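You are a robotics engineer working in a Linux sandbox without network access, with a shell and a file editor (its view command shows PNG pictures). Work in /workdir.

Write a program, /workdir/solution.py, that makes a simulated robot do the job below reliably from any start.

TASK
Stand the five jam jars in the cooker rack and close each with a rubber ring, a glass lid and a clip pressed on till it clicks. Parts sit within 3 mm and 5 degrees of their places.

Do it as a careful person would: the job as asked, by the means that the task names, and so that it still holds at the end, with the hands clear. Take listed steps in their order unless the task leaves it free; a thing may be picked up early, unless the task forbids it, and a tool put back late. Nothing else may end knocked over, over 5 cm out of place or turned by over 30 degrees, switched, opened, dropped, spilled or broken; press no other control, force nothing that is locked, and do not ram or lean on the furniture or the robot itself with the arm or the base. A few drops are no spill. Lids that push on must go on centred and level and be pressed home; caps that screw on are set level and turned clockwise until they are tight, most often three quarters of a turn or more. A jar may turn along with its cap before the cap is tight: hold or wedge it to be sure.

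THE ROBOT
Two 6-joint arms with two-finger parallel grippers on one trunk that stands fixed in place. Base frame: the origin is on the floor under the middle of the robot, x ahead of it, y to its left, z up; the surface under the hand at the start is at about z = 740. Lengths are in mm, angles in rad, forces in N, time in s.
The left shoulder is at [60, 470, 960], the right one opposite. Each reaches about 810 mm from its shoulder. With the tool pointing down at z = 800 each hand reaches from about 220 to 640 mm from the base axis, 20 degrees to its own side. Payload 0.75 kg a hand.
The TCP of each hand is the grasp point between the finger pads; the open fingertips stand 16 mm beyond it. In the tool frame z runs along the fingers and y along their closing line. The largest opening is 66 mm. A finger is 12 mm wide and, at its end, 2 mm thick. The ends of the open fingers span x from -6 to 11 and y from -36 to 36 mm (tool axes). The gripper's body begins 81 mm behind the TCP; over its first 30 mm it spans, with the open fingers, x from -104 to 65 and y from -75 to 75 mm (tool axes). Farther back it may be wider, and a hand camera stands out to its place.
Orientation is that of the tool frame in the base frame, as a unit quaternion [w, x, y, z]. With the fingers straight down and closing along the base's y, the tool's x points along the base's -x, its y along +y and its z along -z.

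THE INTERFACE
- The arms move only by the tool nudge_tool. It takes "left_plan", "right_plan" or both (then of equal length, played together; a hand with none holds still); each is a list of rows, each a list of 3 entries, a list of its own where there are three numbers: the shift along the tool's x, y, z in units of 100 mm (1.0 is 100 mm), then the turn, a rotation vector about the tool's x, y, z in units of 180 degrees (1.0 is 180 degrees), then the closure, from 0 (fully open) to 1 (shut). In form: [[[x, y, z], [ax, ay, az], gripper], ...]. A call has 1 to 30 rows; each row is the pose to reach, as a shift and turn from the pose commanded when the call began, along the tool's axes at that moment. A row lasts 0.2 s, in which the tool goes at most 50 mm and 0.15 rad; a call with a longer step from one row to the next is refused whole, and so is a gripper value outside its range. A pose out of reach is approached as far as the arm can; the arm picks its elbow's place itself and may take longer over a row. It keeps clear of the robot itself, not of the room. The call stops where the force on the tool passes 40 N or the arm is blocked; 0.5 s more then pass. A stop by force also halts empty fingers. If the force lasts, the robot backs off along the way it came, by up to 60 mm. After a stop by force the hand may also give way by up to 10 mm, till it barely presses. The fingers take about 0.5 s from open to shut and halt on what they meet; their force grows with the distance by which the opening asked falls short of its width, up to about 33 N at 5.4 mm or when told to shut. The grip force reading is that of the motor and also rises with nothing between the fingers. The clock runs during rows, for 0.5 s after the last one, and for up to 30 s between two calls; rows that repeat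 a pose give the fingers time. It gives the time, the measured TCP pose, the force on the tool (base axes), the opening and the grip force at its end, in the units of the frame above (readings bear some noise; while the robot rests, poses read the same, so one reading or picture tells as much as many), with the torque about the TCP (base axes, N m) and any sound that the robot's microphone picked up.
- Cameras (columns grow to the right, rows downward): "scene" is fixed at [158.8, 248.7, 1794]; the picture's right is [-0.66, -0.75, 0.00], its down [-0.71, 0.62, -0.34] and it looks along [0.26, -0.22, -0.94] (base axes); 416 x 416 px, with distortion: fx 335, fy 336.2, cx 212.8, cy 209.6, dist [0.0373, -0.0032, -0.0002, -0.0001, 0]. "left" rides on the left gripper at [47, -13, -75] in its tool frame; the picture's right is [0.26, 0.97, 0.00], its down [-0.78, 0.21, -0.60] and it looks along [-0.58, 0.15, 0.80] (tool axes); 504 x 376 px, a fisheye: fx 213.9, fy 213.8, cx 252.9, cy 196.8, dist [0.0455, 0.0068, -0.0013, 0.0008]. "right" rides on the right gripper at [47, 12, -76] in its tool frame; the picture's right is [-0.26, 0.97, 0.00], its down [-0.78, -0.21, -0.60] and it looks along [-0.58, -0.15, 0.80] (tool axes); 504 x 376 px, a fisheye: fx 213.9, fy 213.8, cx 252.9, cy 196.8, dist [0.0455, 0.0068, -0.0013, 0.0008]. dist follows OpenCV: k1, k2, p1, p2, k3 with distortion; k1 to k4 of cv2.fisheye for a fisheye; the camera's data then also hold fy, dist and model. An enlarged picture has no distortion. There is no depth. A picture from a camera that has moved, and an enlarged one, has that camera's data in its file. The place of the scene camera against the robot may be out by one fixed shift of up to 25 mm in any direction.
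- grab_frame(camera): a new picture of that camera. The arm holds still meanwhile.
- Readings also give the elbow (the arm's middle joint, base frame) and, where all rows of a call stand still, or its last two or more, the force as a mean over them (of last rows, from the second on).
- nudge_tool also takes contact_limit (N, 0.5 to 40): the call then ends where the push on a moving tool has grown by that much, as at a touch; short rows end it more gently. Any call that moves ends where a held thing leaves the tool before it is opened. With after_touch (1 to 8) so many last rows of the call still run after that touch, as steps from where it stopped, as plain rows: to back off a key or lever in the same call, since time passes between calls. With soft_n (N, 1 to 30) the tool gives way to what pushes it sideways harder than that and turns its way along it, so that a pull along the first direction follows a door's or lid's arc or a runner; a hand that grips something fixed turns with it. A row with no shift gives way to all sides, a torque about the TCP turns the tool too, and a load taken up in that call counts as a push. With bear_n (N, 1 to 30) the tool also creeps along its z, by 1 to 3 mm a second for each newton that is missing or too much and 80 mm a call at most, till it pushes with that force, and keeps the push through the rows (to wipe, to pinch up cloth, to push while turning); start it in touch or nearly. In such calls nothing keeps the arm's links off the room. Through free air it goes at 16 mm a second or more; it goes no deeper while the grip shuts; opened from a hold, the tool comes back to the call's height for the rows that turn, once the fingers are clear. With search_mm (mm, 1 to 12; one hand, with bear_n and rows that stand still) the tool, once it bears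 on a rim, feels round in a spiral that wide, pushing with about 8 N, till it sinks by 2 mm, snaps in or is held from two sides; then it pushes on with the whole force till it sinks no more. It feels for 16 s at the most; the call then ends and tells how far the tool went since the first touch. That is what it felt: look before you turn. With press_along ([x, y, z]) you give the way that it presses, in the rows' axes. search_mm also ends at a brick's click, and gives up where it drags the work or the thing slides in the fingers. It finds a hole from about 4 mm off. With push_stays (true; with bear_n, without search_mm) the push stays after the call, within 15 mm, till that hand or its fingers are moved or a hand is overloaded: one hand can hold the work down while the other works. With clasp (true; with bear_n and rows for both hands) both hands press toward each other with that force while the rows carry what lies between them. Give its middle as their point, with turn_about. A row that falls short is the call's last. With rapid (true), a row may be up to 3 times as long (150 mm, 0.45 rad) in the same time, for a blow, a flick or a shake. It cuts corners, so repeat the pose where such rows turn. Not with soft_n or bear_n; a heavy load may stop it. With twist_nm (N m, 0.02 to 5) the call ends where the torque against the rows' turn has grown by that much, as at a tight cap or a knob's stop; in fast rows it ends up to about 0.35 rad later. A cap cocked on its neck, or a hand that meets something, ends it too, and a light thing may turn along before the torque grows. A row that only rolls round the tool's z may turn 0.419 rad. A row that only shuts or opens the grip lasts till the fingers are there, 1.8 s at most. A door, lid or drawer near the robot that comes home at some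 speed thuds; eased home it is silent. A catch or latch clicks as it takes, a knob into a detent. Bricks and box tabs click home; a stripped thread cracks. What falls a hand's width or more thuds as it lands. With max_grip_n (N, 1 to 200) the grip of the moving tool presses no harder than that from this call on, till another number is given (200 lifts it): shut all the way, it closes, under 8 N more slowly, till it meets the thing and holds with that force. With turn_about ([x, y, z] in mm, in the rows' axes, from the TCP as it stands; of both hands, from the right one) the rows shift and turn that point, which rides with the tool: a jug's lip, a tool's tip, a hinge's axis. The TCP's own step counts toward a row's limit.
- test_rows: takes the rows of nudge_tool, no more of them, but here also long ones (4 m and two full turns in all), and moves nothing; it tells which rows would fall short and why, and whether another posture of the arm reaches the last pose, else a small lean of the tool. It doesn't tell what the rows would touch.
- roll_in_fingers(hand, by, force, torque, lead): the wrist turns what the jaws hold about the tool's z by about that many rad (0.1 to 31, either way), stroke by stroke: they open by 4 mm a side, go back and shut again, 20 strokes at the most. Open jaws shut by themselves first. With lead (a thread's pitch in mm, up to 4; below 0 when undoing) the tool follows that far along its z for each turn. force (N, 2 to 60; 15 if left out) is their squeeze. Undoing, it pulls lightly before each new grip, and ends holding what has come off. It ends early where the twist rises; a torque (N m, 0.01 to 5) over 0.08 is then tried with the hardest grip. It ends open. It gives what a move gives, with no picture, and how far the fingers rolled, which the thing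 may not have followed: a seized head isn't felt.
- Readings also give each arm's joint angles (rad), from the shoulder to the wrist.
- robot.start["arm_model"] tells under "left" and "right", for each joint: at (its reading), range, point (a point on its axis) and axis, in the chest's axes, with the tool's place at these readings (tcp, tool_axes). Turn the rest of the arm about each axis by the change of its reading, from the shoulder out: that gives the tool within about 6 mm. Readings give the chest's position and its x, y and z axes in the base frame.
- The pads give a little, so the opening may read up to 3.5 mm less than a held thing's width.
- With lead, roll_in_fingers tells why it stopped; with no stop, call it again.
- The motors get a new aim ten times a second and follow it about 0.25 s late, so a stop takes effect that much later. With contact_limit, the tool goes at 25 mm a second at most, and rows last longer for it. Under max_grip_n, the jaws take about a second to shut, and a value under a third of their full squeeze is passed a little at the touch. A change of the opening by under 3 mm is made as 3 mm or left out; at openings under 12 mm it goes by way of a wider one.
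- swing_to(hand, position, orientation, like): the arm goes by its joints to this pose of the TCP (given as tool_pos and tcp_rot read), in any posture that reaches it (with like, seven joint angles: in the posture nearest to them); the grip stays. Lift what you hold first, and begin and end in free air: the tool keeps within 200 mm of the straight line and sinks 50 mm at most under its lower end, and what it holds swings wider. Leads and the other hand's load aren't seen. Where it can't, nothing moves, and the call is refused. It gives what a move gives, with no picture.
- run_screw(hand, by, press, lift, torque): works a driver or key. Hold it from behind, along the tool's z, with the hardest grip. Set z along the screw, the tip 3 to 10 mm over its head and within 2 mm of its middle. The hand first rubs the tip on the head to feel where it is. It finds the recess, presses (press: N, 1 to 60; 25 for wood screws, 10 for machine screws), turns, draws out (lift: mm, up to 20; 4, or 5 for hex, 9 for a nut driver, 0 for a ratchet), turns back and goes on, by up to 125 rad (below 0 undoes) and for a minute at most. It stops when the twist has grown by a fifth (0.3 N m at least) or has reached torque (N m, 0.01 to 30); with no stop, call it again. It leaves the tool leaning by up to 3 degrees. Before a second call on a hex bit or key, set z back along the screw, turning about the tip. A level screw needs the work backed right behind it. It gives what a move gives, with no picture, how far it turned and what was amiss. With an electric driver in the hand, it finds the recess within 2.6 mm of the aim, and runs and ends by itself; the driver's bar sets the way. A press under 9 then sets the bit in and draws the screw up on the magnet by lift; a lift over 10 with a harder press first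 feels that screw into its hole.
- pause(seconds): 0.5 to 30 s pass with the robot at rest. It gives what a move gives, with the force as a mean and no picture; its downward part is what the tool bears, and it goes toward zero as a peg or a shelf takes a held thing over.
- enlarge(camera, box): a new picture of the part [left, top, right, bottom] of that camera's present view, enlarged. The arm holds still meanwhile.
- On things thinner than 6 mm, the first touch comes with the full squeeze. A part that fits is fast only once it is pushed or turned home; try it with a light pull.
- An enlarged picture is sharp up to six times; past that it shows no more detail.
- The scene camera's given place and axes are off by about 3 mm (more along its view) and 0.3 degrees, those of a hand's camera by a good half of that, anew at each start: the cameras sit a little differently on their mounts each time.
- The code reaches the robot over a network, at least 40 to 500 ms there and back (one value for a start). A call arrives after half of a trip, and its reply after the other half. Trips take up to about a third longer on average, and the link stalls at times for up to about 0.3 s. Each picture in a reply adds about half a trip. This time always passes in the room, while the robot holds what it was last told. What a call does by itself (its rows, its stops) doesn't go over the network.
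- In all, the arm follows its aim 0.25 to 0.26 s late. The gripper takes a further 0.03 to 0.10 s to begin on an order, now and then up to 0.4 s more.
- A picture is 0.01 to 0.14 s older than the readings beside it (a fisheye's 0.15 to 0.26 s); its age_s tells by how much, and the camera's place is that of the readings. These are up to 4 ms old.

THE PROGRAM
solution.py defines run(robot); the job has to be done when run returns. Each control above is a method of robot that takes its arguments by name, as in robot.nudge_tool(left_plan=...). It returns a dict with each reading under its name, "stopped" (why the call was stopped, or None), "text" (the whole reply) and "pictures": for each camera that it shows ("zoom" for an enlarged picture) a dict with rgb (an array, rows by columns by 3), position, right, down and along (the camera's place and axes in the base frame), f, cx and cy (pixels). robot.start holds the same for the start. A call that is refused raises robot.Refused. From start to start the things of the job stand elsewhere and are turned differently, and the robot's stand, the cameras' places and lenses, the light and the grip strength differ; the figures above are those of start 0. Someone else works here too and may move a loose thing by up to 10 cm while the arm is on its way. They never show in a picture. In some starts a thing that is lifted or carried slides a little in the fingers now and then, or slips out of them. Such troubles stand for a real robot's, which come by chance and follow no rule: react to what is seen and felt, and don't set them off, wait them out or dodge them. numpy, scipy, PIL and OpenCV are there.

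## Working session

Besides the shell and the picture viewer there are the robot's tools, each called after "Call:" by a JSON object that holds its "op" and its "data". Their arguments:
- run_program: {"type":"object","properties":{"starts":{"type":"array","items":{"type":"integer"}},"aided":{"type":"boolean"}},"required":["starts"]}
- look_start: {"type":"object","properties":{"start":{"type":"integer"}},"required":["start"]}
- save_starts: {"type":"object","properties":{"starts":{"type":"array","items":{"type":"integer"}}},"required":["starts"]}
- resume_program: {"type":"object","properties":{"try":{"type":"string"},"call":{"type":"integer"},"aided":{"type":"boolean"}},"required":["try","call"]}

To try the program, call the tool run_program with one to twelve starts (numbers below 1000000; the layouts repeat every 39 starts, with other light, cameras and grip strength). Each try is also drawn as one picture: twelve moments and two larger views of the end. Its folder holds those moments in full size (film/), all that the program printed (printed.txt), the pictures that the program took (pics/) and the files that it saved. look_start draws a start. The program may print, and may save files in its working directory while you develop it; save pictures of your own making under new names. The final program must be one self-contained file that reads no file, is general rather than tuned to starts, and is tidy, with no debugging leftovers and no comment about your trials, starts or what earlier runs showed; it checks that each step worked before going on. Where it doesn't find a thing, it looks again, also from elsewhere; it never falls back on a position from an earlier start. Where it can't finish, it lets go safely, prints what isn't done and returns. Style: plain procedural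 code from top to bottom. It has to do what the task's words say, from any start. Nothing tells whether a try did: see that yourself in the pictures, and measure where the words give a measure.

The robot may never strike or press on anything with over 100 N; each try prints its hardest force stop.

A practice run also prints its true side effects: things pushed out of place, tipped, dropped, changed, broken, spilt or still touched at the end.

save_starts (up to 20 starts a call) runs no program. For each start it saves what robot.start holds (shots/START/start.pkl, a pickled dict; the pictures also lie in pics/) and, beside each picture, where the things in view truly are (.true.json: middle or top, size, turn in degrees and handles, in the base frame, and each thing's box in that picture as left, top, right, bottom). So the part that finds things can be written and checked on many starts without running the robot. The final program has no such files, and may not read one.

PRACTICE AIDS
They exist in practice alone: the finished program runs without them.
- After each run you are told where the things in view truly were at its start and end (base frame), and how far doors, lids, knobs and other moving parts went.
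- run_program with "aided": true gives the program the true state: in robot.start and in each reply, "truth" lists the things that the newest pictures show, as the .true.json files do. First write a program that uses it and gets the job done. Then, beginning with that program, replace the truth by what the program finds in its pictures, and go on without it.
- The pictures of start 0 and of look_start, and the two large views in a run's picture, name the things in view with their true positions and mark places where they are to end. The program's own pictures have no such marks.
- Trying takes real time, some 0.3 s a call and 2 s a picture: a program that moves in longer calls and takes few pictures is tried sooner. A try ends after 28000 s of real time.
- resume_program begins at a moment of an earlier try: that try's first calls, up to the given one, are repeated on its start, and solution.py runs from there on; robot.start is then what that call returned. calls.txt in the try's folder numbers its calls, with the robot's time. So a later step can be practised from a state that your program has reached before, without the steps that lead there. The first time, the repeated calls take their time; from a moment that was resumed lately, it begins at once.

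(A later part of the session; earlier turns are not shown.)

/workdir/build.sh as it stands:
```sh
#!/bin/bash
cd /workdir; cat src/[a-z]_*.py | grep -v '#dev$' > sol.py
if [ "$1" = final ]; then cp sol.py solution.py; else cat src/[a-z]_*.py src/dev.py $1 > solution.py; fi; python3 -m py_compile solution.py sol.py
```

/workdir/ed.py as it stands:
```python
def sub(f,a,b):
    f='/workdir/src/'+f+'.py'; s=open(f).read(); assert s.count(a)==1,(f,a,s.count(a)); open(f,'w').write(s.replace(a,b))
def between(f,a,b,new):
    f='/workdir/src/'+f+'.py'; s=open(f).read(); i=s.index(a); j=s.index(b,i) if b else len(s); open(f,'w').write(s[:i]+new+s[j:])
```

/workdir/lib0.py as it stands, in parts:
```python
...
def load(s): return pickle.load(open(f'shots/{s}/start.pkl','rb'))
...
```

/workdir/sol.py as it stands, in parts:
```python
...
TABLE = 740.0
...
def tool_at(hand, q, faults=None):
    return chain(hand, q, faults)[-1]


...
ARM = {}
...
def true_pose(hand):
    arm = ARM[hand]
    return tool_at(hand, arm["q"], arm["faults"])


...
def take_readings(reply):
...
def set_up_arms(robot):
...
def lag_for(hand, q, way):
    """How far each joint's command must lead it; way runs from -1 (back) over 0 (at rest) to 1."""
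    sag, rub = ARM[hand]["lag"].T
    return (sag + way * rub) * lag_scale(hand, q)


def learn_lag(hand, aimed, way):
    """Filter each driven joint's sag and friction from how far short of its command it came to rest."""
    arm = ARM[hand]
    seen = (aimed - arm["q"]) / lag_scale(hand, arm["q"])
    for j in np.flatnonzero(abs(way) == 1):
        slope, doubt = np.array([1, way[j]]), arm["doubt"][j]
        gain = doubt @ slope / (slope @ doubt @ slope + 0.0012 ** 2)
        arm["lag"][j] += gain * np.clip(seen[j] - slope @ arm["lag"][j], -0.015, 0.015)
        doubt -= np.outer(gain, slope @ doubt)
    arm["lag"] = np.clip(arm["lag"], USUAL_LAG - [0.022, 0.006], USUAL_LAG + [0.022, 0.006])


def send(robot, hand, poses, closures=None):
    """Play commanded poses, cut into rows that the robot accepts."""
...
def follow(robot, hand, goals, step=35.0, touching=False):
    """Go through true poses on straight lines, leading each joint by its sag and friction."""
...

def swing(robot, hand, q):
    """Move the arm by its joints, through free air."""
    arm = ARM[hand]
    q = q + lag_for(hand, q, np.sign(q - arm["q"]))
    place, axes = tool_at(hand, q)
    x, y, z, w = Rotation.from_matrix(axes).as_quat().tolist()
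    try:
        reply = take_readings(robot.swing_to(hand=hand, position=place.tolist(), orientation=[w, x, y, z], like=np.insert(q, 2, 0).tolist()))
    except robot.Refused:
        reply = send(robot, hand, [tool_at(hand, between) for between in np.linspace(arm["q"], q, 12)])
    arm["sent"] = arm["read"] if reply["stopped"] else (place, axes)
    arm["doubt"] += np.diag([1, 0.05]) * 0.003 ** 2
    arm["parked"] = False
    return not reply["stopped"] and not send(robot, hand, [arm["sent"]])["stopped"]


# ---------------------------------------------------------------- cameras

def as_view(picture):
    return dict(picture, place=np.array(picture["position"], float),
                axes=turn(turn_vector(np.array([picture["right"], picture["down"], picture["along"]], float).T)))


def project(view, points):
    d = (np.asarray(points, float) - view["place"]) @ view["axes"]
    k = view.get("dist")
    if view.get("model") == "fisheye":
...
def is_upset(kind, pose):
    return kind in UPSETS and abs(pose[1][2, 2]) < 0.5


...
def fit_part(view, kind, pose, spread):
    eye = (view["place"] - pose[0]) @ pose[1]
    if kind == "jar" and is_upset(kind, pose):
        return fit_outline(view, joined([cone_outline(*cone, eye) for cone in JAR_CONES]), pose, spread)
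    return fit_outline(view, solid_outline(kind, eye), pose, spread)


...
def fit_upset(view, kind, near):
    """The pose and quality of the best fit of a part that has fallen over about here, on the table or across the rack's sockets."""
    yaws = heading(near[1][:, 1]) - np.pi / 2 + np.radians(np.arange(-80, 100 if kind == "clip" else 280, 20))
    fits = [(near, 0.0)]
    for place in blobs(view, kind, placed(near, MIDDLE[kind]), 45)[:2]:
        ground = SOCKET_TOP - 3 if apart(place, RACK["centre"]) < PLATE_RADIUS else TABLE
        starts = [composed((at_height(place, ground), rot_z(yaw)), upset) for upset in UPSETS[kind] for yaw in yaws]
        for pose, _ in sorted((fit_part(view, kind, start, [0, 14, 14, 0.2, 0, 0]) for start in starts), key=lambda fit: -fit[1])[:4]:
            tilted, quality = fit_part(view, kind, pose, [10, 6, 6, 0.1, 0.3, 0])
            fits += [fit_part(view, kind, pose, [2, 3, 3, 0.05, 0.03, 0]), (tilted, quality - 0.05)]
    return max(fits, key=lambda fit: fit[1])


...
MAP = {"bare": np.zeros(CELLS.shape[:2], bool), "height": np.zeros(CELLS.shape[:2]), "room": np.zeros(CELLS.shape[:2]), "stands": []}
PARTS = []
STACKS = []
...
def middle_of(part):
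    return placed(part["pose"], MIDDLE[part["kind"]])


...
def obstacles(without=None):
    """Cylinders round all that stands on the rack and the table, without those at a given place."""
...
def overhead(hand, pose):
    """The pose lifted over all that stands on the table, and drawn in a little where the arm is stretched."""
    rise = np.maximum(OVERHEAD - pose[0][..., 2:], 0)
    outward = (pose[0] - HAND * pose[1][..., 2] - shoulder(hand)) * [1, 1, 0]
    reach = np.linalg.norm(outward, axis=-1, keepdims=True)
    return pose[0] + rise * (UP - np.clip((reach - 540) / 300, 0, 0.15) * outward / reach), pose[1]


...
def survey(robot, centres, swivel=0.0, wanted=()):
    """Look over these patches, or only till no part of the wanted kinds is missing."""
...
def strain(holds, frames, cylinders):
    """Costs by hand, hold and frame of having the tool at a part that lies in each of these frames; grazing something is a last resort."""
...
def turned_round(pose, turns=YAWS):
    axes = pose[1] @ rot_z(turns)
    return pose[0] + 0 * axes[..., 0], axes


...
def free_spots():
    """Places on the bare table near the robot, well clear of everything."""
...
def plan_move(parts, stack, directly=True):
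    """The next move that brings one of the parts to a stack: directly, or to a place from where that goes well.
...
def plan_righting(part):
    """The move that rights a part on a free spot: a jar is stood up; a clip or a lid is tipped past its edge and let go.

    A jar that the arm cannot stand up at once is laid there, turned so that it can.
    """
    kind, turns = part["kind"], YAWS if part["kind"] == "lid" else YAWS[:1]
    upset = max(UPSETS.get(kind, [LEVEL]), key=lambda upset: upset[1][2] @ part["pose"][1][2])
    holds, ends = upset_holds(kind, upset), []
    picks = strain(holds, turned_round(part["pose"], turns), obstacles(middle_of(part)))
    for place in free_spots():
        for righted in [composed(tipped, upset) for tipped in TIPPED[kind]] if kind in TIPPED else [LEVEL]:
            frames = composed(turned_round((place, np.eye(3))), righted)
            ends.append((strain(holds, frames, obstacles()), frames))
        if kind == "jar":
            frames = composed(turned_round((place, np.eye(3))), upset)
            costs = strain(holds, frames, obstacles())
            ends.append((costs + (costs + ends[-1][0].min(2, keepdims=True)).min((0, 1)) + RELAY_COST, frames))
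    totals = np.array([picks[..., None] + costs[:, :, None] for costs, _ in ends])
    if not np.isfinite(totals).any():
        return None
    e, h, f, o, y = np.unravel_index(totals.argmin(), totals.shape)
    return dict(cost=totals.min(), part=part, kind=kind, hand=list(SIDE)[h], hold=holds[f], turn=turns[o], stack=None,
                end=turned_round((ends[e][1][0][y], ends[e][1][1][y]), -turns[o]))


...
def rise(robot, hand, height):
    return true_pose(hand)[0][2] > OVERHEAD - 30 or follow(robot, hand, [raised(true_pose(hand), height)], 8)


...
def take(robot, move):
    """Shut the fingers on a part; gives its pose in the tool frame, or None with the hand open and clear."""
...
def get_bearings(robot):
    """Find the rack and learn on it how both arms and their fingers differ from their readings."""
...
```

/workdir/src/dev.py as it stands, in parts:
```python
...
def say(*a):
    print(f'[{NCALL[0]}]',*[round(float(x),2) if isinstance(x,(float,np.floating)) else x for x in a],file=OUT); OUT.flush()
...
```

View /workdir/runs/034_start42/film.png

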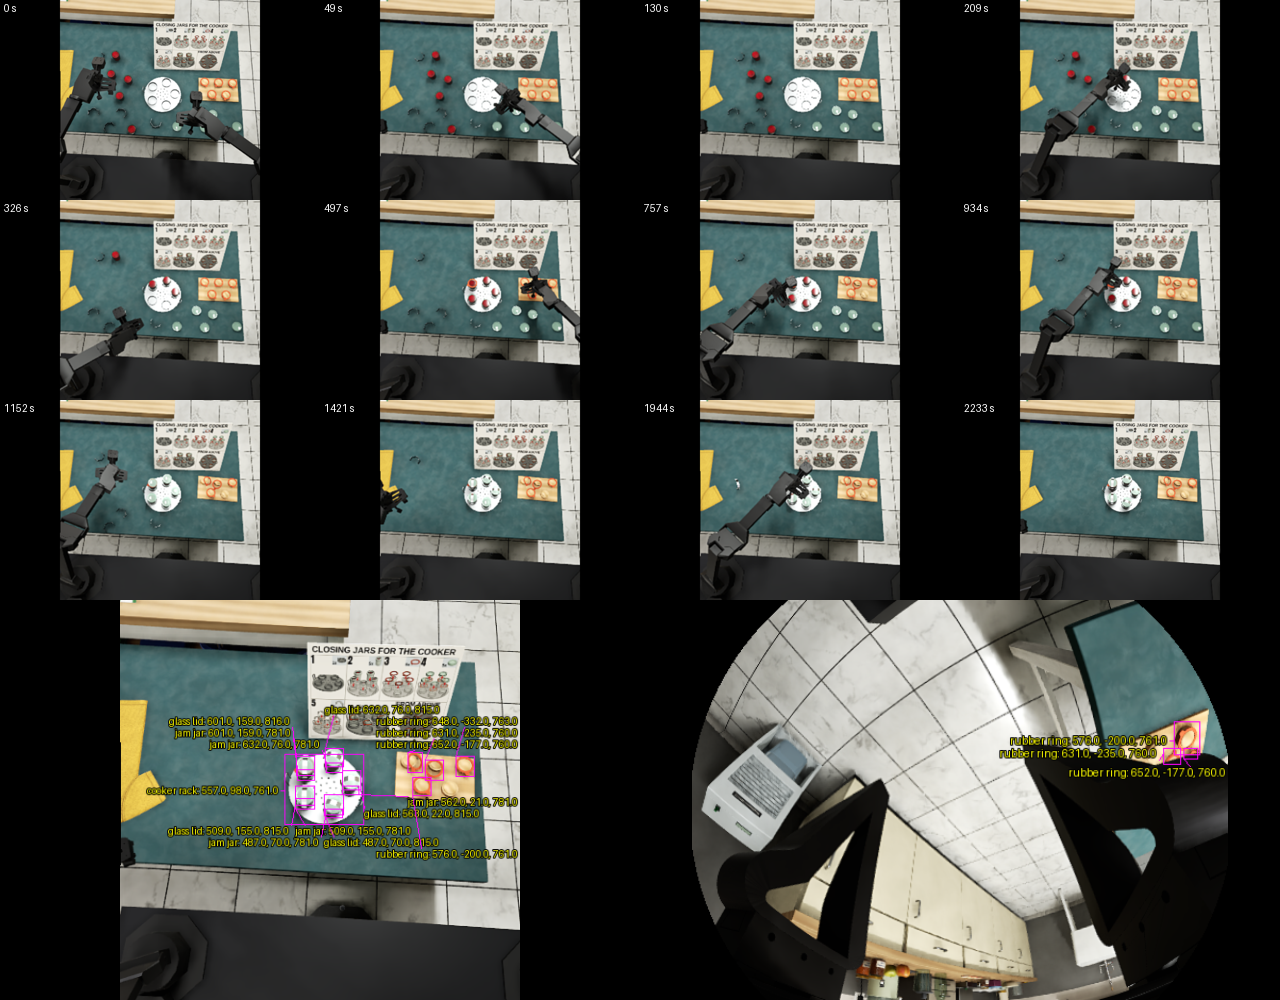

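View /workdir/runs/029_start42/film.png

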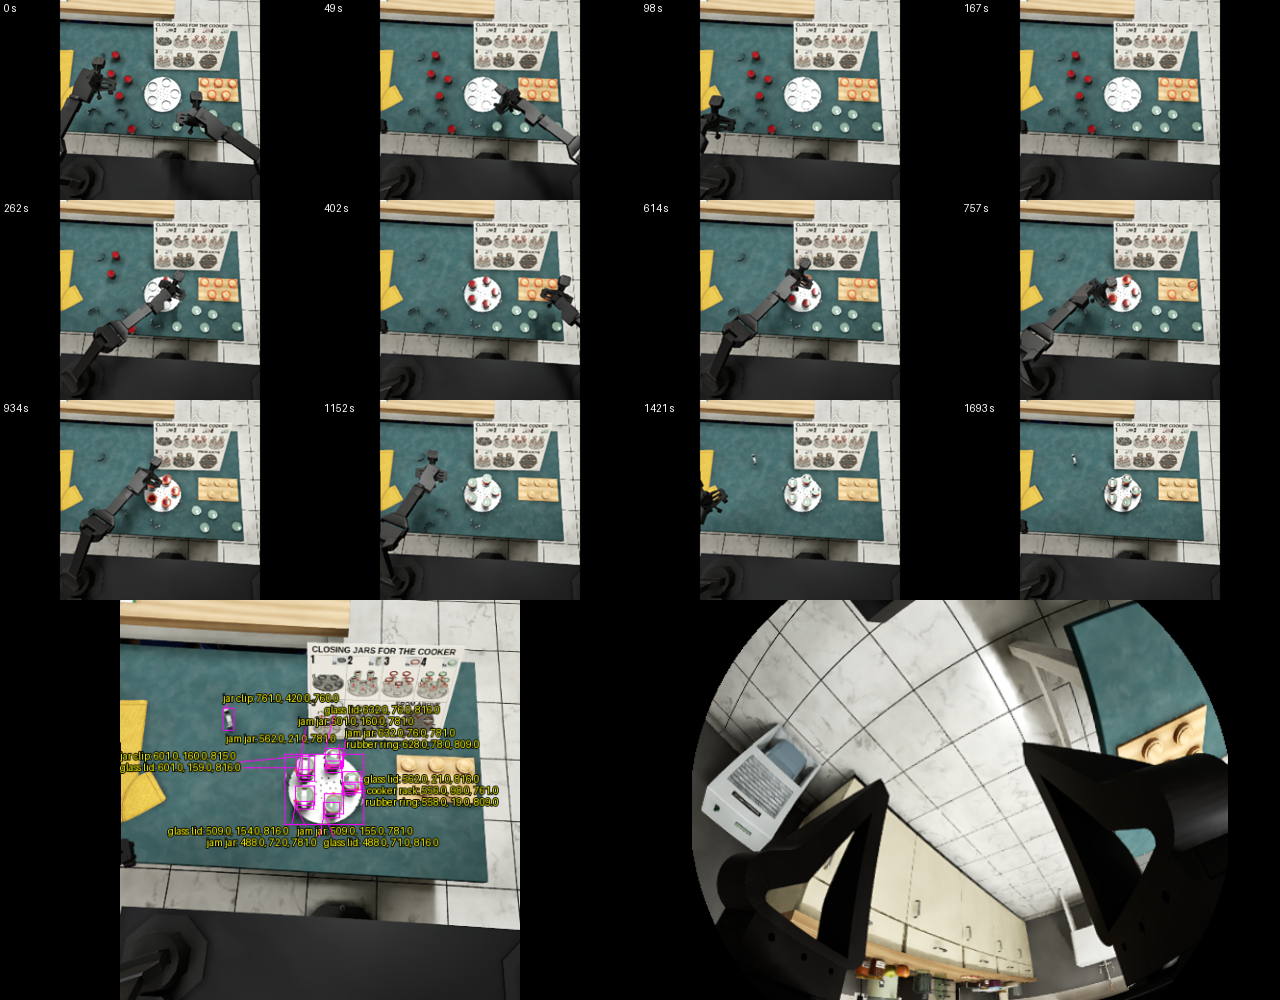

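```bash
cd /workdir && sed -n '1,60p' runs/034_start42/calls.txt | cut -c1-220 | head -8; grep -n -i "refus" runs/034_start42/calls.txt | cut -c1-400 | tail; python3 - <<'E'
import pickle,numpy as np
np.set_printoptions(precision=2,suppress=True,linewidth=200)
L=pickle.load(open('runs/034_start42/log.pkl','rb'))
for e in L:
    if 14<=e['call']<=36: r=e['rep']; print(e['call'],e['n'],np.array(r['left_tool_pos']),np.array(r['left_joint angles']),r['left_finger_gap'],r['time'], e['cmd'][-1] if 'cmd' in e else '')
E
grep -h "SWING REFUSED" runs/02[89]*/out.txt | wc -l;  grep "SWING REFUSED" -A3 runs/02[89]*/out.txt | cut -c1-200 | head -70
```

```text
1 2.4 s swing_to
2 3.4 s nudge_tool
3 5.1 s swing_to
4 6.0 s nudge_tool
5 8.4 s swing_to
6 9.3 s nudge_tool
7 9.5 s enlarge
8 10.9 s swing_to
14 nudge_tool [753.9 525.2 769.2] [-0.2   1.13  0.    0.91  0.96  0.54 -1.24] 17.1 1718.0 [-0.2   1.12  0.89  0.96  0.54 -1.23]
15 nudge_tool [754.1 525.  769.1] [-0.2   1.13  0.    0.91  0.97  0.54 -1.24] 1.1 1719.5 [-0.2   1.12  0.89  0.96  0.54 -1.23]
16 nudge_tool [753.  525.2 797. ] [-0.2   1.07  0.    0.93  0.9   0.57 -1.17] 1.1 1721.3 [-0.2   1.02  0.93  0.9   0.57 -1.16]
17 nudge_tool [750.2 524.8 896.8] [-0.2   0.9   0.    0.92  0.71  0.7  -0.94] 1.1 1723.5 [-0.2   0.85  0.9   0.72  0.7  -0.94]
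18 nudge_tool [555.  468.8 909.4] [ 0.    0.21  0.    2.08 -0.3   0.01  0.05] 1.1 1726.5 [ 0.1  -0.11  2.57 -1.12 -0.29  0.86]
19 nudge_tool [554.9 468.7 909.5] [ 0.    0.21  0.    2.08 -0.29  0.01  0.05] 1.1 1727.4 [ 0.1  -0.11  2.57 -1.12 -0.29  0.86]
20 nudge_tool [565.2 492.7 835.2] [-0.04  0.42  0.    2.07 -3.04  0.18  2.8 ] 1.1 1731.2 [ 0.09  0.27  2.6   2.65  0.57 -2.98]
21 nudge_tool [577.4 491.  826.2] [-0.03  0.48  0.    2.04 -3.06  0.25  2.78] 1.1 1737.6 [ 0.1   0.33  2.6   2.69  0.68 -3.02]
22 nudge_tool [639.3 560.6 855.6] [-0.1   0.56  0.    1.76 -2.13  0.17  1.82] 1.1 1744.3 
23 nudge_tool [578.3 490.3 816.5] [-0.03  0.5   0.    2.03 -3.06  0.24  2.78] 1.1 1750.4 [ 0.09  0.37  2.58  2.67  0.69 -3.01]
24 nudge_tool [638.7 557.4 847. ] [-0.1   0.58  0.    1.76 -2.22  0.18  1.91] 1.1 1757.2 
25 nudge_tool [575.8 487.  808.1] [-0.02  0.52  0.    2.04 -3.05  0.28  2.77] 1.1 1763.3 [ 0.1   0.41  2.59  2.71  0.74 -3.05]
26 nudge_tool [630.8 546.1 836.7] [-0.09  0.58  0.    1.81 -2.42  0.2   2.11] 1.1 1770.1 
27 nudge_tool [573.9 482.7 806.9] [-0.02  0.52  0.    2.05 -3.07  0.29  2.8 ] 1.1 1775.6 [ 0.11  0.41  2.6   2.71  0.75 -3.06]
28 nudge_tool [629.4 542.3 834.5] [-0.08  0.58  0.    1.82 -2.48  0.2   2.17] 1.1 1782.4 
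29 nudge_tool [573.5 482.9 806. ] [-0.02  0.52  0.    2.05 -3.06  0.29  2.77] 1.1 1787.7 [ 0.11  0.41  2.6   2.72  0.75 -3.06]
30 nudge_tool [629.  542.7 834. ] [-0.08  0.58  0.    1.81 -2.45  0.2   2.14] 1.1 1794.4 
31 nudge_tool [573.4 482.6 805.4] [-0.02  0.53  0.    2.05 -3.07  0.3   2.79] 1.1 1799.7 [ 0.11  0.42  2.6   2.72  0.76 -3.07]
32 nudge_tool [573.4 484.1 805.6] [-0.02  0.53  0.    2.05 -3.05  0.3   2.77] 17.1 1801.2 [ 0.11  0.42  2.6   2.72  0.76 -3.07]
33 nudge_tool [697.8 613.  911.8] [-0.13  0.66  0.    1.4  -1.18  0.34  0.82] 17.1 1804.3 [ 0.01  0.36  2.06  0.15 -0.2  -0.43]
34 nudge_tool [698.8 613.2 914.4] [-0.12  0.66  0.    1.4  -1.2   0.35  0.83] 66.1 1806.0 [ 0.01  0.36  2.06  0.15 -0.2  -0.43]
36 swing_to [647.7 514.8 959.7] [-0.09  0.55  0.    1.17  0.03  0.99  0.02] 66.1 1838.6 
8
runs/029_start40/out.txt:[749] SWING REFUSED [ 0.7  0.6  1.3  1.   0.8 -1.5]
runs/029_start40/out.txt-[753]   held clip 0.83 [-0.1  0.3 -0.6] deg [ 0.2  0.1 -0. ]
runs/029_start40/out.txt-[753]   under lid 0.78 [-0.4  0.4  0.1] deg [0. 0. 0.]
runs/029_start40/out.txt-[759] down True miss [ 1.6 -0.3  2.4] F [-1.6  0.9  3.5] 61.2
--
runs/029_start41/out.txt:[794] SWING REFUSED [ 0.3  0.4  1.8  0.6  1.5 -2.5]
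runs/029_start41/out.txt-[806]   sight clip 0.89 [ 1.2 -0.2  0.2] deg [ 0.   0.  -2.1]
runs/029_start41/out.txt-[806] MOVE clip left -40 66 0.75 [311.2 279.8 740.2] -> [450.3   6.2 821.4] seat
runs/029_start41/out.txt-[811]   sight clip 0.97 [ 0.2 -0.3  0.3] deg [0.  0.  0.7]
--
runs/029_start42/out.txt:[259] SWING REFUSED [ 0.4  0.4  1.8 -1.6 -0.5  1.2]
runs/029_start42/out.txt-[263]   held jar 0.89 [-1.1  0.6 -0.2] deg [ 0.   0.  -0.2]
runs/029_start42/out.txt-[263]   under socket 0.62 [-2.4  1.2  0. ] deg [0. 0. 0.]
runs/029_start42/out.txt-[270] down True miss [ 0.6 -1.2  1. ] F [-3.5  2.1  0.3] 54.7
--
runs/029_start47/out.txt:[939] SWING REFUSED [ 1.   0.6  1.5 -1.   0.8  1.6]
runs/029_start47/out.txt-[944]   held clip 0.84 [ 0.5  1.3 -0. ] deg [ 0.2 -0.2  0. ]
runs/029_start47/out.txt-[944]   under lid 0.91 [-0.4  0.1  0. ] deg [0. 0. 0.]
runs/029_start47/out.txt-[950] down True miss [ 0.6 -0.7  2.1] F [-2.1 -3.7  4. ] 61.0
--
runs/029_start53/out.txt:[688] SWING REFUSED [ 1.   0.3  1.8 -0.5  1.3  2.2]
runs/029_start53/out.txt-[700]   sight clip 0.92 [ 3.2 -0.5  1. ] deg [ 0.   0.  -3.8]
runs/029_start53/out.txt-[700] MOVE clip left -40 66 1.09 [333.2 219.5 741. ] -> [421.1 -83.8 821.4] seat
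runs/029_start53/out.txt-[705]   sight clip 0.95 [0.4 0.7 0.2] deg [ 0.   0.  -0.2]
--
runs/029_start56/out.txt:[174] SWING REFUSED [ 0.4  0.2  1.7 -0.3  0.1  0.1]
runs/029_start56/out.txt-[180]   held jar 0.87 [-1.   2.3  0.6] deg [ 0.4  0.1 -0.3]
runs/029_start56/out.txt-[180]   under socket 0.67 [ 2.7 -2.5  0. ] deg [0. 0. 0.]
runs/029_start56/out.txt-[184] down False miss [ 2.6 -2.2 17.7] F [-3.8  2.9  2.5] 54.7
--
runs/029_start56/out.txt:[814] SWING REFUSED [1.  0.3 1.8 1.  0.1 0.7]
runs/029_start56/out.txt:[816] SWING REFUSED [ 1.   0.2  2.2  1.4 -0.4 -1. ]
runs/029_start56/out.txt-[820]   held clip 0.9 [-0.3 -0.9 -1.3] deg [-0.  -0.1  0.2]
runs/029_start56/out.txt-[820]   under lid 0.95 [-0.  -0.5  0.6] deg [0. 0. 0.]
runs/029_start56/out.txt-[826] down True miss [0.2 1.3 2.3] F [-2.9 -2.6  5.2] 61.0
```

```bash
cd /workdir && grep -rih "refus" runs/*/out.txt runs/*/printed.txt runs/*/calls.txt 2>/dev/null | grep -v "SWING REFUSED \[" | cut -c1-400 | sort | uniq -c | sort -rn | head; cat > t58.py <<'E'
import pickle,glob,re
from sol import *
np.set_printoptions(precision=2,suppress=True,linewidth=200)
for f in sorted(glob.glob('runs/0[23]*/out.txt')):
    calls=[int(m) for m in re.findall(r'\[(\d+)\] SWING REFUSED',open(f).read())]
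    if not calls: continue
    L={e['call']:e for e in pickle.load(open(f.replace('out.txt','log.pkl'),'rb'))}
    for c in calls:
        a=L[max(k for k in L if k<=c)]; b=L[c+1]; h=b['hand']; q0=np.delete(a['rep'][h+'_joint angles'],2); q1=b['cmd'][-1]
        P,A=tool_at(h,np.linspace(q0,q1,30).T); d=P[-1]-P[0]; t=np.clip((P-P[0])@d/(d@d),0,1); dev=np.linalg.norm(P-P[0]-t[:,None]*d,axis=1).max()
        print(f[5:17],c,h,q0,q1,'gap',a['rep'][h+'_finger_gap'],'sink',round(min(P[0,2],P[-1,2])-P[:,2].min()),'dev',round(dev),'maxtilt',round(np.degrees(np.arccos(np.clip(A[:,2]@A[0,2],-1,1))).max()), 'end err',abs(np.delete(b['rep'][h+'_joint angles'],2)-q1).max().round(2))
E
python3 t58.py
```

```text
023_start0/o 938 left [ 0.6   0.71  0.96  0.18  1.34 -0.14] [ 0.85  0.99  0.73  0.28  0.6  -0.36] gap 61.4 sink 1 dev 16 maxtilt 41 end err 0.13
023_start0/o 940 left [ 0.72  0.99  0.74  0.25  0.63 -0.36] [ 0.79  0.85  0.8   0.28  0.61 -0.37] gap 61.4 sink 0 dev 2 maxtilt 6 end err 0.09
023_start0/o 942 left [ 0.73  0.95  0.8   0.26  0.62 -0.38] [ 0.85  0.98  0.74  0.3   0.6  -0.38] gap 61.4 sink 0 dev 2 maxtilt 3 end err 0.11
023_start0/o 947 left [ 0.74  0.96  0.79  0.27  0.59 -0.39] [ 0.86  1.01  0.7   0.31  0.61 -0.37] gap 61.4 sink 0 dev 2 maxtilt 3 end err 0.12
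023_start0/o 1010 left [ 0.65  0.59  1.21  0.2   1.22 -0.11] [ 0.88  0.99  0.73  0.28  0.59 -0.37] gap 61.4 sink 1 dev 16 maxtilt 42 end err 0.17
023_start1/o 620 right [ 1.05  0.72  1.19 -0.66  1.15 -0.45] [ 1.39  0.7   1.47 -0.95  0.92 -1.36] gap 65.5 sink 0 dev 8 maxtilt 41 end err 0.09
023_start1/o 639 left [-0.45 -0.59  2.27  0.04  1.35 -0.13] [0.88 0.79 0.59 0.   1.39 0.01] gap 65.7 sink 0 dev 175 maxtilt 14 end err 0.06
023_start1/o 647 left [-0.45 -0.59  2.26  0.04  1.36 -0.14] [0.88 0.79 0.59 0.   1.39 0.01] gap 65.7 sink 0 dev 173 maxtilt 14 end err 0.04
023_start1/o 687 right [ 1.11  0.7   1.71 -1.75  0.35 -0.17] [ 1.42  0.79  1.54 -1.01  0.83 -1.46] gap 66.1 sink 0 dev 12 maxtilt 46 end err 0.78
023_start1/o 699 left [-0.44 -0.59  2.26  0.04  1.35 -0.14] [0.88 0.79 0.59 0.   1.39 0.01] gap 65.7 sink 0 dev 173 maxtilt 14 end err 0.05
023_start1/o 837 left [ 0.46  0.41  1.6   0.93  1.02 -0.25] [ 0.62  0.59  1.48  1.08  0.96 -1.82] gap 61.2 sink 0 dev 3 maxtilt 62 end err 0.02
023_start1/o 850 left [ 0.62  0.6   1.48  0.98  0.97 -1.71] [ 0.66  0.53  1.42  0.91  0.95 -1.64] gap 61.2 sink 0 dev 1 maxtilt 6 end err 0.06
023_start1/o 891 left [-0.45 -0.59  2.26  0.04  1.36 -0.14] [0.99 0.59 0.94 0.01 1.35 0.02] gap 66.1 sink 0 dev 158 maxtilt 8 end err 0.02Traceback (most recent call last):
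  File "/workdir/t58.py", line 9, in <module>
    a=L[max(k for k in L if k<=c)]; b=L[c+1]; h=b['hand']; q0=np.delete(a['rep'][h+'_joint angles'],2); q1=b['cmd'][-1]
                                                ~^^^^^^^^
KeyError: 'hand'
```

```bash
cd /workdir && sed -i "s#runs/0\[23\]\*/out.txt')#runs/02[5-9]*/out.txt')+glob.glob('runs/03*/out.txt')#; s#b=L\[c+1\]; h=#b=L.get(c+1,{})\n        if 'hand' not in b: continue\n        h=#" t58.py && python3 t58.py; grep -n "Refused" -B3 -A6 src_old1/a_core.py src_old2/a_core.py | head -60
```

```text
026_start3/o 258 left [ 0.02  0.97  0.83  0.42  0.53 -0.49] [ 0.41  0.39  1.83 -1.67 -0.45  1.32] gap 54.9 sink 0 dev 62 maxtilt 20 end err 0.04
027_start12/ 872 left [ 0.79  0.42  1.72 -0.88  0.8  -1.55] [ 1.09  0.88  0.94 -0.93  1.03  1.47] gap 61.2 sink 0 dev 20 maxtilt 92 end err 0.01
027_start17/ 180 left [-0.02  0.14  2.31 -1.06 -0.29  0.84] [ 0.41  0.15  1.73 -0.32  0.15  0.15] gap 54.8 sink 0 dev 35 maxtilt 18 end err 0.03
027_start17/ 885 right [ 0.67  0.08  2.11  0.88  0.6  -0.28] [ 1.    0.18  2.21  1.41 -0.38 -1.04] gap 61.4 sink 0 dev 24 maxtilt 45 end err 0.01
027_start8/o 893 left [ 0.14  0.87  0.99 -0.32  0.41  0.33] [ 0.08  0.56  1.49  0.54  1.63 -2.36] gap 1.4 sink 57 dev 62 maxtilt 41 end err 0.03
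029_start40/ 749 left [0.41 0.79 1.06 0.78 1.16 1.57] [ 0.65  0.65  1.32  1.    0.77 -1.51] gap 61.2 sink 0 dev 6 maxtilt 94 end err 0.05
029_start42/ 259 left [ 0.21  0.58  1.41 -0.39  0.03  0.19] [ 0.41  0.39  1.85 -1.58 -0.46  1.23] gap 54.7 sink 0 dev 29 maxtilt 13 end err 0.04
029_start56/ 174 left [-0.02  0.14  2.32 -1.08 -0.3   0.84] [ 0.41  0.15  1.73 -0.31  0.13  0.15] gap 54.7 sink 0 dev 35 maxtilt 18 end err 0.03
029_start56/ 814 right [1.09 0.7  1.22 0.5  0.66 2.35] [1.03 0.32 1.75 0.95 0.14 0.65] gap 61.0 sink 0 dev 15 maxtilt 61 end err 0.04
029_start56/ 816 right [1.03 0.35 1.75 0.97 0.15 0.64] [ 0.97  0.17  2.19  1.41 -0.37 -1.05] gap 61.0 sink 0 dev 11 maxtilt 72 end err 0.03
034_start42/ 17 left [-0.2   0.9   0.92  0.71  0.7  -0.94] [ 0.1  -0.11  2.57 -1.12 -0.29  0.86] gap 1.1 sink 3 dev 36 maxtilt 15 end err 0.82
034_start42/ 141 left [-0.09  0.49  1.44  0.11  1.08 -0.37] [ 0.27  0.1   2.42 -0.07 -0.35  1.02] gap 1.9 sink 16 dev 29 maxtilt 49 end err 0.02
034_start42/ 171 left [ 0.99  0.75  1.25 -0.92  1.12  1.74] [0.97 0.13 1.77 0.17 0.22 0.46] gap 61.2 sink 0 dev 40 maxtilt 33 end err 0.03
034_start42/ 173 left [0.97 0.16 1.77 0.17 0.23 0.46] [ 0.95  0.55  1.79  1.26 -0.68 -0.81] gap 61.2 sink 0 dev 41 maxtilt 32 end err 0.01
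035_start43/ 43 left [ 0.6  -0.01  2.49  0.63 -0.24 -0.57] [ 0.22  0.24  1.92  0.06  1.51 -0.03] gap 54.8 sink 40 dev 43 maxtilt 80 end err 0.01
src_old2/a_core.py-320-    x, y, z, w = Rotation.from_matrix(axes).as_quat().tolist()
src_old2/a_core.py-321-    try:
src_old2/a_core.py-322-        reply = take_readings(robot.swing_to(hand=hand, position=place.tolist(), orientation=[w, x, y, z], like=np.insert(q, 2, 0).tolist()))
src_old2/a_core.py:323:    except robot.Refused:
src_old2/a_core.py-324-        say("SWING REFUSED", q)  #dev
src_old2/a_core.py-325-        reply = send(robot, hand, [tool_at(hand, between) for between in np.linspace(arm["q"], q, 12)])
src_old2/a_core.py-326-    arm["sent"] = arm["read"] if reply["stopped"] else (place, axes)
src_old2/a_core.py-327-    arm["doubt"] += np.diag([1, 0.05]) * 0.003 ** 2
src_old2/a_core.py-328-    arm["parked"] = False
src_old2/a_core.py-329-    return not reply["stopped"] and not send(robot, hand, [arm["sent"]])["stopped"]
```

```bash
cd /workdir && cat > exp/e11.py <<'E'
PAIRS=[([-0.02,0.14,2.31,-1.06,-0.29,0.84],[0.41,0.15,1.73,-0.32,0.15,0.15]),([-0.2,0.9,0.92,0.71,0.7,-0.94],[0.1,-0.11,2.57,-1.12,-0.29,0.86]),
([0.21,0.58,1.41,-0.39,0.03,0.19],[0.41,0.39,1.85,-1.58,-0.46,1.23]),([0.41,0.79,1.06,0.78,1.16,1.57],[0.35,0.65,1.32,1.,0.77,-1.51]),([0.6,-0.01,2.49,0.63,-0.24,-0.57],[0.22,0.24,1.92,0.06,1.51,-0.03]),([0.97,0.16,1.77,0.17,0.23,0.46],[0.95,0.45,1.79,1.26,-0.68,-0.81])]
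def raw(robot,q,depth=0):
    arm=ARM['left']; place,axes=tool_at('left',q); x,y,z,w=Rotation.from_matrix(axes).as_quat().tolist(); q0=arm['q']
    try:
        r=take_readings(robot.swing_to(hand='left',position=place.tolist(),orientation=[w,x,y,z],like=np.insert(q,2,0).tolist())); arm['sent']=place,axes
        say(' '*depth,'ok',q0.round(2).tolist(),q.round(2).tolist(),'err',abs(arm['q']-q).max(),r['time'],r['text'][:100].replace('\n','|'))
    except robot.Refused as e:
        say(' '*depth,'REFUSED',q0.round(2).tolist(),q.round(2).tolist(),str(e))
        if depth<3: raw(robot,(q0+q)/2,depth+1); raw(robot,q,depth+1)
def main(robot):
    set_up_arms(robot); get_bearings(robot)
    survey(robot,[np.array([x,y,TABLE]) for x,y in ((520,450),(520,270),(330,270))])
    MAP['room']+=100
    part=[p for p in PARTS if p['kind']=='jar'][0]; move=plan_move([part],STACKS[0]); move['hand']='left'
    for loaded in (0,1):
        say('LOADED',loaded)
        if loaded:
            for _ in range(3):
                held=take(robot,move)
                if held is not None: break
            rise(robot,'left',32); follow(robot,'left',[overhead('left',true_pose('left'))])
        for a,b in PAIRS[:6 if loaded else 2]:
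            say('pair'); raw(robot,np.array(a)-[0,.1,0,0,0,0]); raw(robot,np.array(b)-[0,.1,0,0,0,0])
E
./build.sh exp/e11.py
```

```text
(no output)
```

Call:
{"op": "run_program", "data": {"starts": [17], "aided": true}}

```text
start 17: the program ran to its end; ended at 149 s after 136 calls; force stops 0; side effects: jam jar is still touched; jam jar does not stay where it was left; picture: runs/036_start17/film.png
truly, at the start (base frame, mm): cooker rack middle [445.0, -93.0, 761.0], turned -94.0 degrees; jam jar middle [410.0, 311.0, 773.0], turned -129.0 degrees; rubber ring middle [535.0, -315.0, 761.0], turned -72.0 degrees; glass lid middle [257.0, -259.0, 745.0], turned 104.0 degrees; jam jar middle [619.0, 230.0, 773.0], turned 23.0 degrees; rubber ring middle [532.0, -398.0, 761.0], turned -127.0 degrees; glass lid middle [250.0, -150.0, 745.0], turned -84.0 degrees; jam jar middle [305.0, 282.0, 773.0], turned 68.0 degrees; rubber ring middle [528.0, -486.0, 761.0], turned -87.0 degrees; glass lid middle [346.0, -389.0, 745.0], turned -3.0 degrees; jam jar middle [500.0, 428.0, 773.0], turned -155.0 degrees; rubber ring middle [455.0, -356.0, 761.0], turned -52.0 degrees; glass lid middle [247.0, -355.0, 745.0], turned -16.0 degrees; jam jar middle [424.0, 142.0, 773.0], turned -120.0 degrees; rubber ring middle [450.0, -439.0, 761.0], turned -107.0 degrees; glass lid middle [294.0, -473.0, 745.0], turned -142.0 degrees
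truly, at the end (base frame, mm): cooker rack middle [445.0, -93.0, 761.0], turned -94.0 degrees; jam jar middle [410.0, 311.0, 773.0], turned -129.0 degrees; rubber ring middle [535.0, -315.0, 761.0], turned -72.0 degrees; glass lid middle [257.0, -259.0, 745.0], turned 104.0 degrees; jam jar middle [619.0, 230.0, 773.0], turned 23.0 degrees; rubber ring middle [532.0, -398.0, 761.0], turned -127.0 degrees; glass lid middle [250.0, -150.0, 745.0], turned -84.0 degrees; jam jar middle [305.0, 282.0, 773.0], turned 68.0 degrees; rubber ring middle [528.0, -486.0, 761.0], turned -87.0 degrees; glass lid middle [346.0, -389.0, 745.0], turned -3.0 degrees; jam jar middle [502.0, 89.0, 968.0], turned -143.0 degrees; rubber ring middle [455.0, -356.0, 761.0], turned -52.0 degrees; glass lid middle [247.0, -355.0, 745.0], turned -16.0 degrees; jam jar middle [424.0, 142.0, 773.0], turned -120.0 degrees; rubber ring middle [450.0, -439.0, 761.0], turned -107.0 degrees; glass lid middle [294.0, -473.0, 745.0], turned -142.0 degrees
```

```bash
cd /workdir && cut -c1-420 runs/036_start17/out.txt
```

```text
[36] calibrated left 9
[69] calibrated right 10
[79] LOADED 0
[79] pair
[80]  ok [0.63, -0.14, 1.98, -0.02, 1.2, -0.03] [-0.02, 0.04, 2.31, -1.06, -0.29, 0.84] err 0.02 83.2 time: 83.2|left_tool_pos: [501.2, 427.6, 929.0]|left_tcp_rot: [0.455, 0.139, 0.878, -0.061]|left_for
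[81]  ok [-0.01, 0.04, 2.31, -1.05, -0.29, 0.82] [0.41, 0.05, 1.73, -0.32, 0.15, 0.15] err 0.02 84.8 time: 84.8|left_tool_pos: [572.6, 260.2, 1112.4]|left_tcp_rot: [0.558, 0.223, 0.798, -0.046]|left_fo
[81] pair
[82]  ok [0.41, 0.06, 1.75, -0.31, 0.16, 0.13] [-0.2, 0.8, 0.92, 0.71, 0.7, -0.94] err 0.01 86.8 time: 86.8|left_tool_pos: [749.5, 524.3, 946.6]|left_tcp_rot: [0.427, 0.158, 0.887, -0.08]|left_forc
[83]  ok [-0.2, 0.81, 0.93, 0.7, 0.71, -0.93] [0.1, -0.21, 2.57, -1.12, -0.29, 0.86] err 0.02 89.6 time: 89.6|left_tool_pos: [412.6, 386.1, 927.9]|left_tcp_rot: [0.435, 0.205, 0.873, -0.081]|left_for
[83] LOADED 1
[87]   sight jar 0.8 [ 0.2 -2.1 -0.6] deg [0. 0. 0.]
[96] grip jar 54.8 miss [0.9 1.  0.2] F [-2.3 -0.1  1.5] 12.48
[98] pair
[99]  ok [-0.02, 0.13, 2.33, -0.98, -0.3, 0.76] [-0.02, 0.04, 2.31, -1.06, -0.29, 0.84] err 0.03 110.3 time: 110.3|left_tool_pos: [495.2, 430.4, 913.5]|left_tcp_rot: [0.438, 0.136, 0.886, -0.063]|left_fo
[99]  REFUSED [-0.02, 0.07, 2.33, -1.05, -0.29, 0.83] [0.41, 0.05, 1.73, -0.32, 0.15, 0.15] it found no way there; nothing moved
[100]   ok [-0.02, 0.07, 2.33, -1.05, -0.29, 0.83] [0.19, 0.06, 2.03, -0.69, -0.07, 0.49] err 0.05 111.6 time: 111.6|left_tool_pos: [560.9, 364.6, 1003.2]|left_tcp_rot: [0.511, 0.178, 0.841, -0.017]|left_f
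[101]   ok [0.19, 0.07, 2.05, -0.74, -0.07, 0.53] [0.41, 0.05, 1.73, -0.32, 0.15, 0.15] err 0.03 112.8 time: 112.8|left_tool_pos: [573.6, 259.4, 1102.2]|left_tcp_rot: [0.552, 0.222, 0.803, -0.045]|left_f
[101] pair
[102]  ok [0.41, 0.07, 1.76, -0.35, 0.15, 0.18] [-0.2, 0.8, 0.92, 0.71, 0.7, -0.94] err 0.02 115.0 time: 115.0|left_tool_pos: [749.0, 522.2, 942.8]|left_tcp_rot: [0.425, 0.158, 0.887, -0.083]|left_fo
[102]  REFUSED [-0.2, 0.81, 0.94, 0.7, 0.7, -0.94] [0.1, -0.21, 2.57, -1.12, -0.29, 0.86] it found no way there; nothing moved
[103]   ok [-0.2, 0.81, 0.94, 0.7, 0.7, -0.94] [-0.05, 0.3, 1.76, -0.21, 0.21, -0.04] err 0.04 117.2 time: 117.2|left_tool_pos: [622.1, 509.2, 937.0]|left_tcp_rot: [0.395, 0.077, 0.912, 0.08]|left_forc
[103]   REFUSED [-0.05, 0.34, 1.76, -0.21, 0.22, -0.04] [0.1, -0.21, 2.57, -1.12, -0.29, 0.86] it found no way there; nothing moved
[104]    ok [-0.05, 0.34, 1.76, -0.21, 0.22, -0.04] [0.02, 0.07, 2.16, -0.67, -0.03, 0.41] err 0.23 118.6 time: 118.6|left_tool_pos: [535.6, 457.7, 937.7]|left_tcp_rot: [0.433, 0.126, 0.891, 0.046]|left_for
[105]    ok [0.02, 0.09, 2.17, -0.43, -0.02, 0.18] [0.1, -0.21, 2.57, -1.12, -0.29, 0.86] err 0.02 119.9 time: 119.9|left_tool_pos: [412.4, 386.4, 925.9]|left_tcp_rot: [0.432, 0.204, 0.875, -0.081]|left_fo
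[105] pair
[105]  REFUSED [0.1, -0.19, 2.57, -1.12, -0.28, 0.86] [0.21, 0.48, 1.41, -0.39, 0.03, 0.19] it found no way there; nothing moved
[106]   ok [0.1, -0.19, 2.57, -1.12, -0.28, 0.86] [0.15, 0.15, 1.99, -0.75, -0.12, 0.52] err 0.02 121.4 time: 121.4|left_tool_pos: [579.3, 375.9, 982.4]|left_tcp_rot: [0.508, 0.181, 0.842, -0.015]|left_fo
[107]   ok [0.15, 0.15, 2.01, -0.74, -0.12, 0.51] [0.21, 0.48, 1.41, -0.39, 0.03, 0.19] err 0.18 122.8 time: 122.8|left_tool_pos: [706.6, 337.3, 1016.4]|left_tcp_rot: [0.558, 0.162, 0.814, 0.005]|left_fo
[107]  REFUSED [0.21, 0.49, 1.44, -0.57, 0.04, 0.37] [0.41, 0.29, 1.85, -1.58, -0.46, 1.23] it found no way there; nothing moved
[108]   ok [0.21, 0.49, 1.44, -0.57, 0.04, 0.37] [0.31, 0.39, 1.64, -1.07, -0.21, 0.8] err 0.04 124.5 time: 124.5|left_tool_pos: [642.4, 248.8, 983.2]|left_tcp_rot: [0.542, 0.282, 0.787, -0.085]|left_fo
[109]   ok [0.31, 0.43, 1.65, -1.11, -0.2, 0.84] [0.41, 0.29, 1.85, -1.58, -0.46, 1.23] err 0.04 125.8 time: 125.8|left_tool_pos: [526.2, 173.5, 950.1]|left_tcp_rot: [0.445, 0.42, 0.762, -0.211]|left_for
[109] pair
[109]  REFUSED [0.41, 0.33, 1.86, -1.57, -0.46, 1.21] [0.41, 0.69, 1.06, 0.78, 1.16, 1.57] it found no way there; nothing moved
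[109]   REFUSED [0.41, 0.33, 1.86, -1.57, -0.46, 1.21] [0.41, 0.51, 1.46, -0.4, 0.35, 1.39] it found no way there; nothing moved
[109]    REFUSED [0.41, 0.33, 1.86, -1.57, -0.46, 1.21] [0.41, 0.42, 1.66, -0.98, -0.05, 1.3] it found no way there; nothing moved
[110]     ok [0.41, 0.33, 1.86, -1.57, -0.46, 1.21] [0.41, 0.37, 1.76, -1.28, -0.25, 1.25] err 0.02 127.2 time: 127.2|left_tool_pos: [578.5, 193.9, 953.9]|left_tcp_rot: [0.47, 0.244, 0.825, -0.197]|left_for
[111]     ok [0.41, 0.38, 1.78, -1.3, -0.25, 1.26] [0.41, 0.42, 1.66, -0.98, -0.05, 1.3] err 0.03 128.4 time: 128.4|left_tool_pos: [617.3, 218.7, 957.9]|left_tcp_rot: [0.467, 0.053, 0.86, -0.196]|left_for
[111]    REFUSED [0.41, 0.43, 1.68, -1.01, -0.05, 1.32] [0.41, 0.51, 1.46, -0.4, 0.35, 1.39] it found no way there; nothing moved
[112]     ok [0.41, 0.43, 1.68, -1.01, -0.05, 1.32] [0.41, 0.47, 1.57, -0.7, 0.15, 1.36] err 0.04 129.6 time: 129.6|left_tool_pos: [633.9, 242.0, 940.5]|left_tcp_rot: [0.417, -0.129, 0.878, -0.197]|left_f
[113]     ok [0.41, 0.48, 1.59, -0.67, 0.15, 1.32] [0.41, 0.51, 1.46, -0.4, 0.35, 1.39] err 0.02 130.8 time: 130.8|left_tool_pos: [637.9, 250.4, 929.5]|left_tcp_rot: [0.341, -0.3, 0.866, -0.21]|left_forc
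[114]   ok [0.41, 0.52, 1.48, -0.41, 0.35, 1.4] [0.41, 0.69, 1.06, 0.78, 1.16, 1.57] err 0.02 133.0 time: 133.0|left_tool_pos: [546.1, 123.6, 941.6]|left_tcp_rot: [-0.243, -0.602, 0.71, -0.273]|left_f
[114]  REFUSED [0.41, 0.7, 1.08, 0.76, 1.16, 1.57] [0.35, 0.55, 1.32, 1.0, 0.77, -1.51] it found no way there; nothing moved
[115]   ok [0.41, 0.7, 1.08, 0.76, 1.16, 1.57] [0.38, 0.63, 1.2, 0.88, 0.96, 0.03] err 0.04 135.0 time: 135.0|left_tool_pos: [566.3, 130.9, 934.7]|left_tcp_rot: [0.056, -0.026, 0.916, -0.396]|left_f
[116]   ok [0.38, 0.67, 1.2, 0.86, 0.97, 0.04] [0.35, 0.55, 1.32, 1.0, 0.77, -1.51] err 0.04 136.9 time: 136.9|left_tool_pos: [589.4, 149.0, 952.7]|left_tcp_rot: [0.382, 0.536, 0.718, -0.226]|left_fo
[116] pair
[116]  REFUSED [0.36, 0.59, 1.32, 0.98, 0.77, -1.51] [0.6, -0.11, 2.49, 0.63, -0.24, -0.57] it found no way there; nothing moved
[117]   ok [0.36, 0.59, 1.32, 0.98, 0.77, -1.51] [0.48, 0.24, 1.91, 0.81, 0.27, -1.04] err 0.04 138.4 time: 138.4|left_tool_pos: [505.9, 199.2, 917.5]|left_tcp_rot: [0.359, 0.361, 0.851, -0.13]|left_for
[118]   ok [0.47, 0.28, 1.91, 0.8, 0.27, -1.04] [0.6, -0.11, 2.49, 0.63, -0.24, -0.57] err 0.02 139.9 time: 139.9|left_tool_pos: [400.9, 272.7, 922.5]|left_tcp_rot: [0.44, 0.213, 0.868, -0.084]|left_for
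[118]  REFUSED [0.59, -0.09, 2.49, 0.61, -0.23, -0.55] [0.22, 0.14, 1.92, 0.06, 1.51, -0.03] it found no way there; nothing moved
[119]   ok [0.59, -0.09, 2.49, 0.61, -0.23, -0.55] [0.4, 0.03, 2.21, 0.33, 0.64, -0.29] err 0.02 141.7 time: 141.7|left_tool_pos: [368.8, 292.8, 879.6]|left_tcp_rot: [0.114, 0.224, 0.96, -0.121]|left_for
[120]   ok [0.41, 0.03, 2.23, 0.33, 0.64, -0.29] [0.22, 0.14, 1.92, 0.06, 1.51, -0.03] err 0.02 143.5 time: 143.5|left_tool_pos: [329.3, 395.8, 921.2]|left_tcp_rot: [-0.219, 0.12, 0.968, -0.006]|left_fo
[120] pair
[121]  ok [0.23, 0.14, 1.94, 0.06, 1.5, -0.03] [0.97, 0.06, 1.77, 0.17, 0.23, 0.46] err 0.03 145.9 time: 145.9|left_tool_pos: [362.6, 19.9, 1055.7]|left_tcp_rot: [0.33, 0.157, 0.858, -0.362]|left_for
[121]  REFUSED [0.96, 0.09, 1.8, 0.18, 0.23, 0.45] [0.95, 0.35, 1.79, 1.26, -0.68, -0.81] it found no way there; nothing moved
[122]   ok [0.96, 0.09, 1.8, 0.18, 0.23, 0.45] [0.96, 0.22, 1.79, 0.72, -0.22, -0.18] err 0.01 147.4 time: 147.4|left_tool_pos: [418.0, 6.7, 1048.2]|left_tcp_rot: [0.474, 0.133, 0.792, -0.36]|left_forc
[123]   ok [0.96, 0.23, 1.8, 0.72, -0.21, -0.18] [0.95, 0.35, 1.79, 1.26, -0.68, -0.81] err 0.01 148.9 time: 148.9|left_tool_pos: [482.4, 79.4, 999.4]|left_tcp_rot: [0.586, 0.048, 0.797, -0.138]|left_for
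[123] kept end
[123] real 120.5 cpu 9.12
[123] DONE [0, 0, 0, 0, 0]
```

```bash
cd /workdir && python3 - <<'E'
from ed import *
between('a_core','def swing(robot, hand, q):','# ---------------------------------------------------------------- cameras','''def swing(robot, hand, q):
    """Move the arm by its joints, through free air; a swing that the robot refuses is made in halves."""
    arm = ARM[hand]
    arm["doubt"] += np.diag([1, 0.05]) * 0.003 ** 2
    arm["parked"] = False
    goals = [q + lag_for(hand, q, np.sign(q - arm["q"]))]
    for _ in range(24):
        place, axes = tool_at(hand, goals[-1])
        x, y, z, w = Rotation.from_matrix(axes).as_quat().tolist()
        try:
            reply = take_readings(robot.swing_to(hand=hand, position=place.tolist(), orientation=[w, x, y, z], like=np.insert(goals[-1], 2, 0).tolist()))
        except robot.Refused:
            say("SWING REFUSED", goals[-1])  #dev
            goals.append((arm["q"] + goals[-1]) / 2)
            continue
        if reply["stopped"]:
            arm["sent"] = arm["read"]
            return False
        arm["sent"] = place, axes
        goals.pop()
        if not goals:
            return not send(robot, hand, [arm["sent"]])["stopped"]
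    return False


''')
sub('a_core','''        learn_lag(hand, aimed, way)
    return not reply["stopped"]
''','''        learn_lag(hand, aimed, way)
    return not reply["stopped"] and np.linalg.norm(arm["read"][0] - goal[0]) < 40
''')
sub('c_parts','''    fits = [(near, 0.0)]
''','''    fits = [fit_part(view, kind, near, [4, 4, 4, 0.1, 0.1, 0]) if is_upset(kind, near) else (near, 0.0)]
''')
sub('e_plan','''    picks = strain(holds, turned_round(part["pose"], turns), obstacles(middle_of(part)))
    for place in free_spots():''','''    picks = strain(holds, turned_round(part["pose"], turns), obstacles(middle_of(part)))
    easiest = np.argsort(picks.min((0, 2)))[:30]
    holds, picks = [holds[k] for k in easiest], picks[:, easiest]
    for place in free_spots():''')
E
grep -h "out of reach" runs/029*/out.txt | cut -c1-220 | head -30; grep -c "out of reach" runs/029*/out.txt
```

```text
runs/029_start39/out.txt:0
runs/029_start40/out.txt:0
runs/029_start41/out.txt:0
runs/029_start42/out.txt:0
runs/029_start43/out.txt:0
runs/029_start44/out.txt:0
runs/029_start47/out.txt:0
runs/029_start50/out.txt:0
runs/029_start53/out.txt:0
runs/029_start56/out.txt:0
runs/029_start57/out.txt:0
runs/029_start58/out.txt:0
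```

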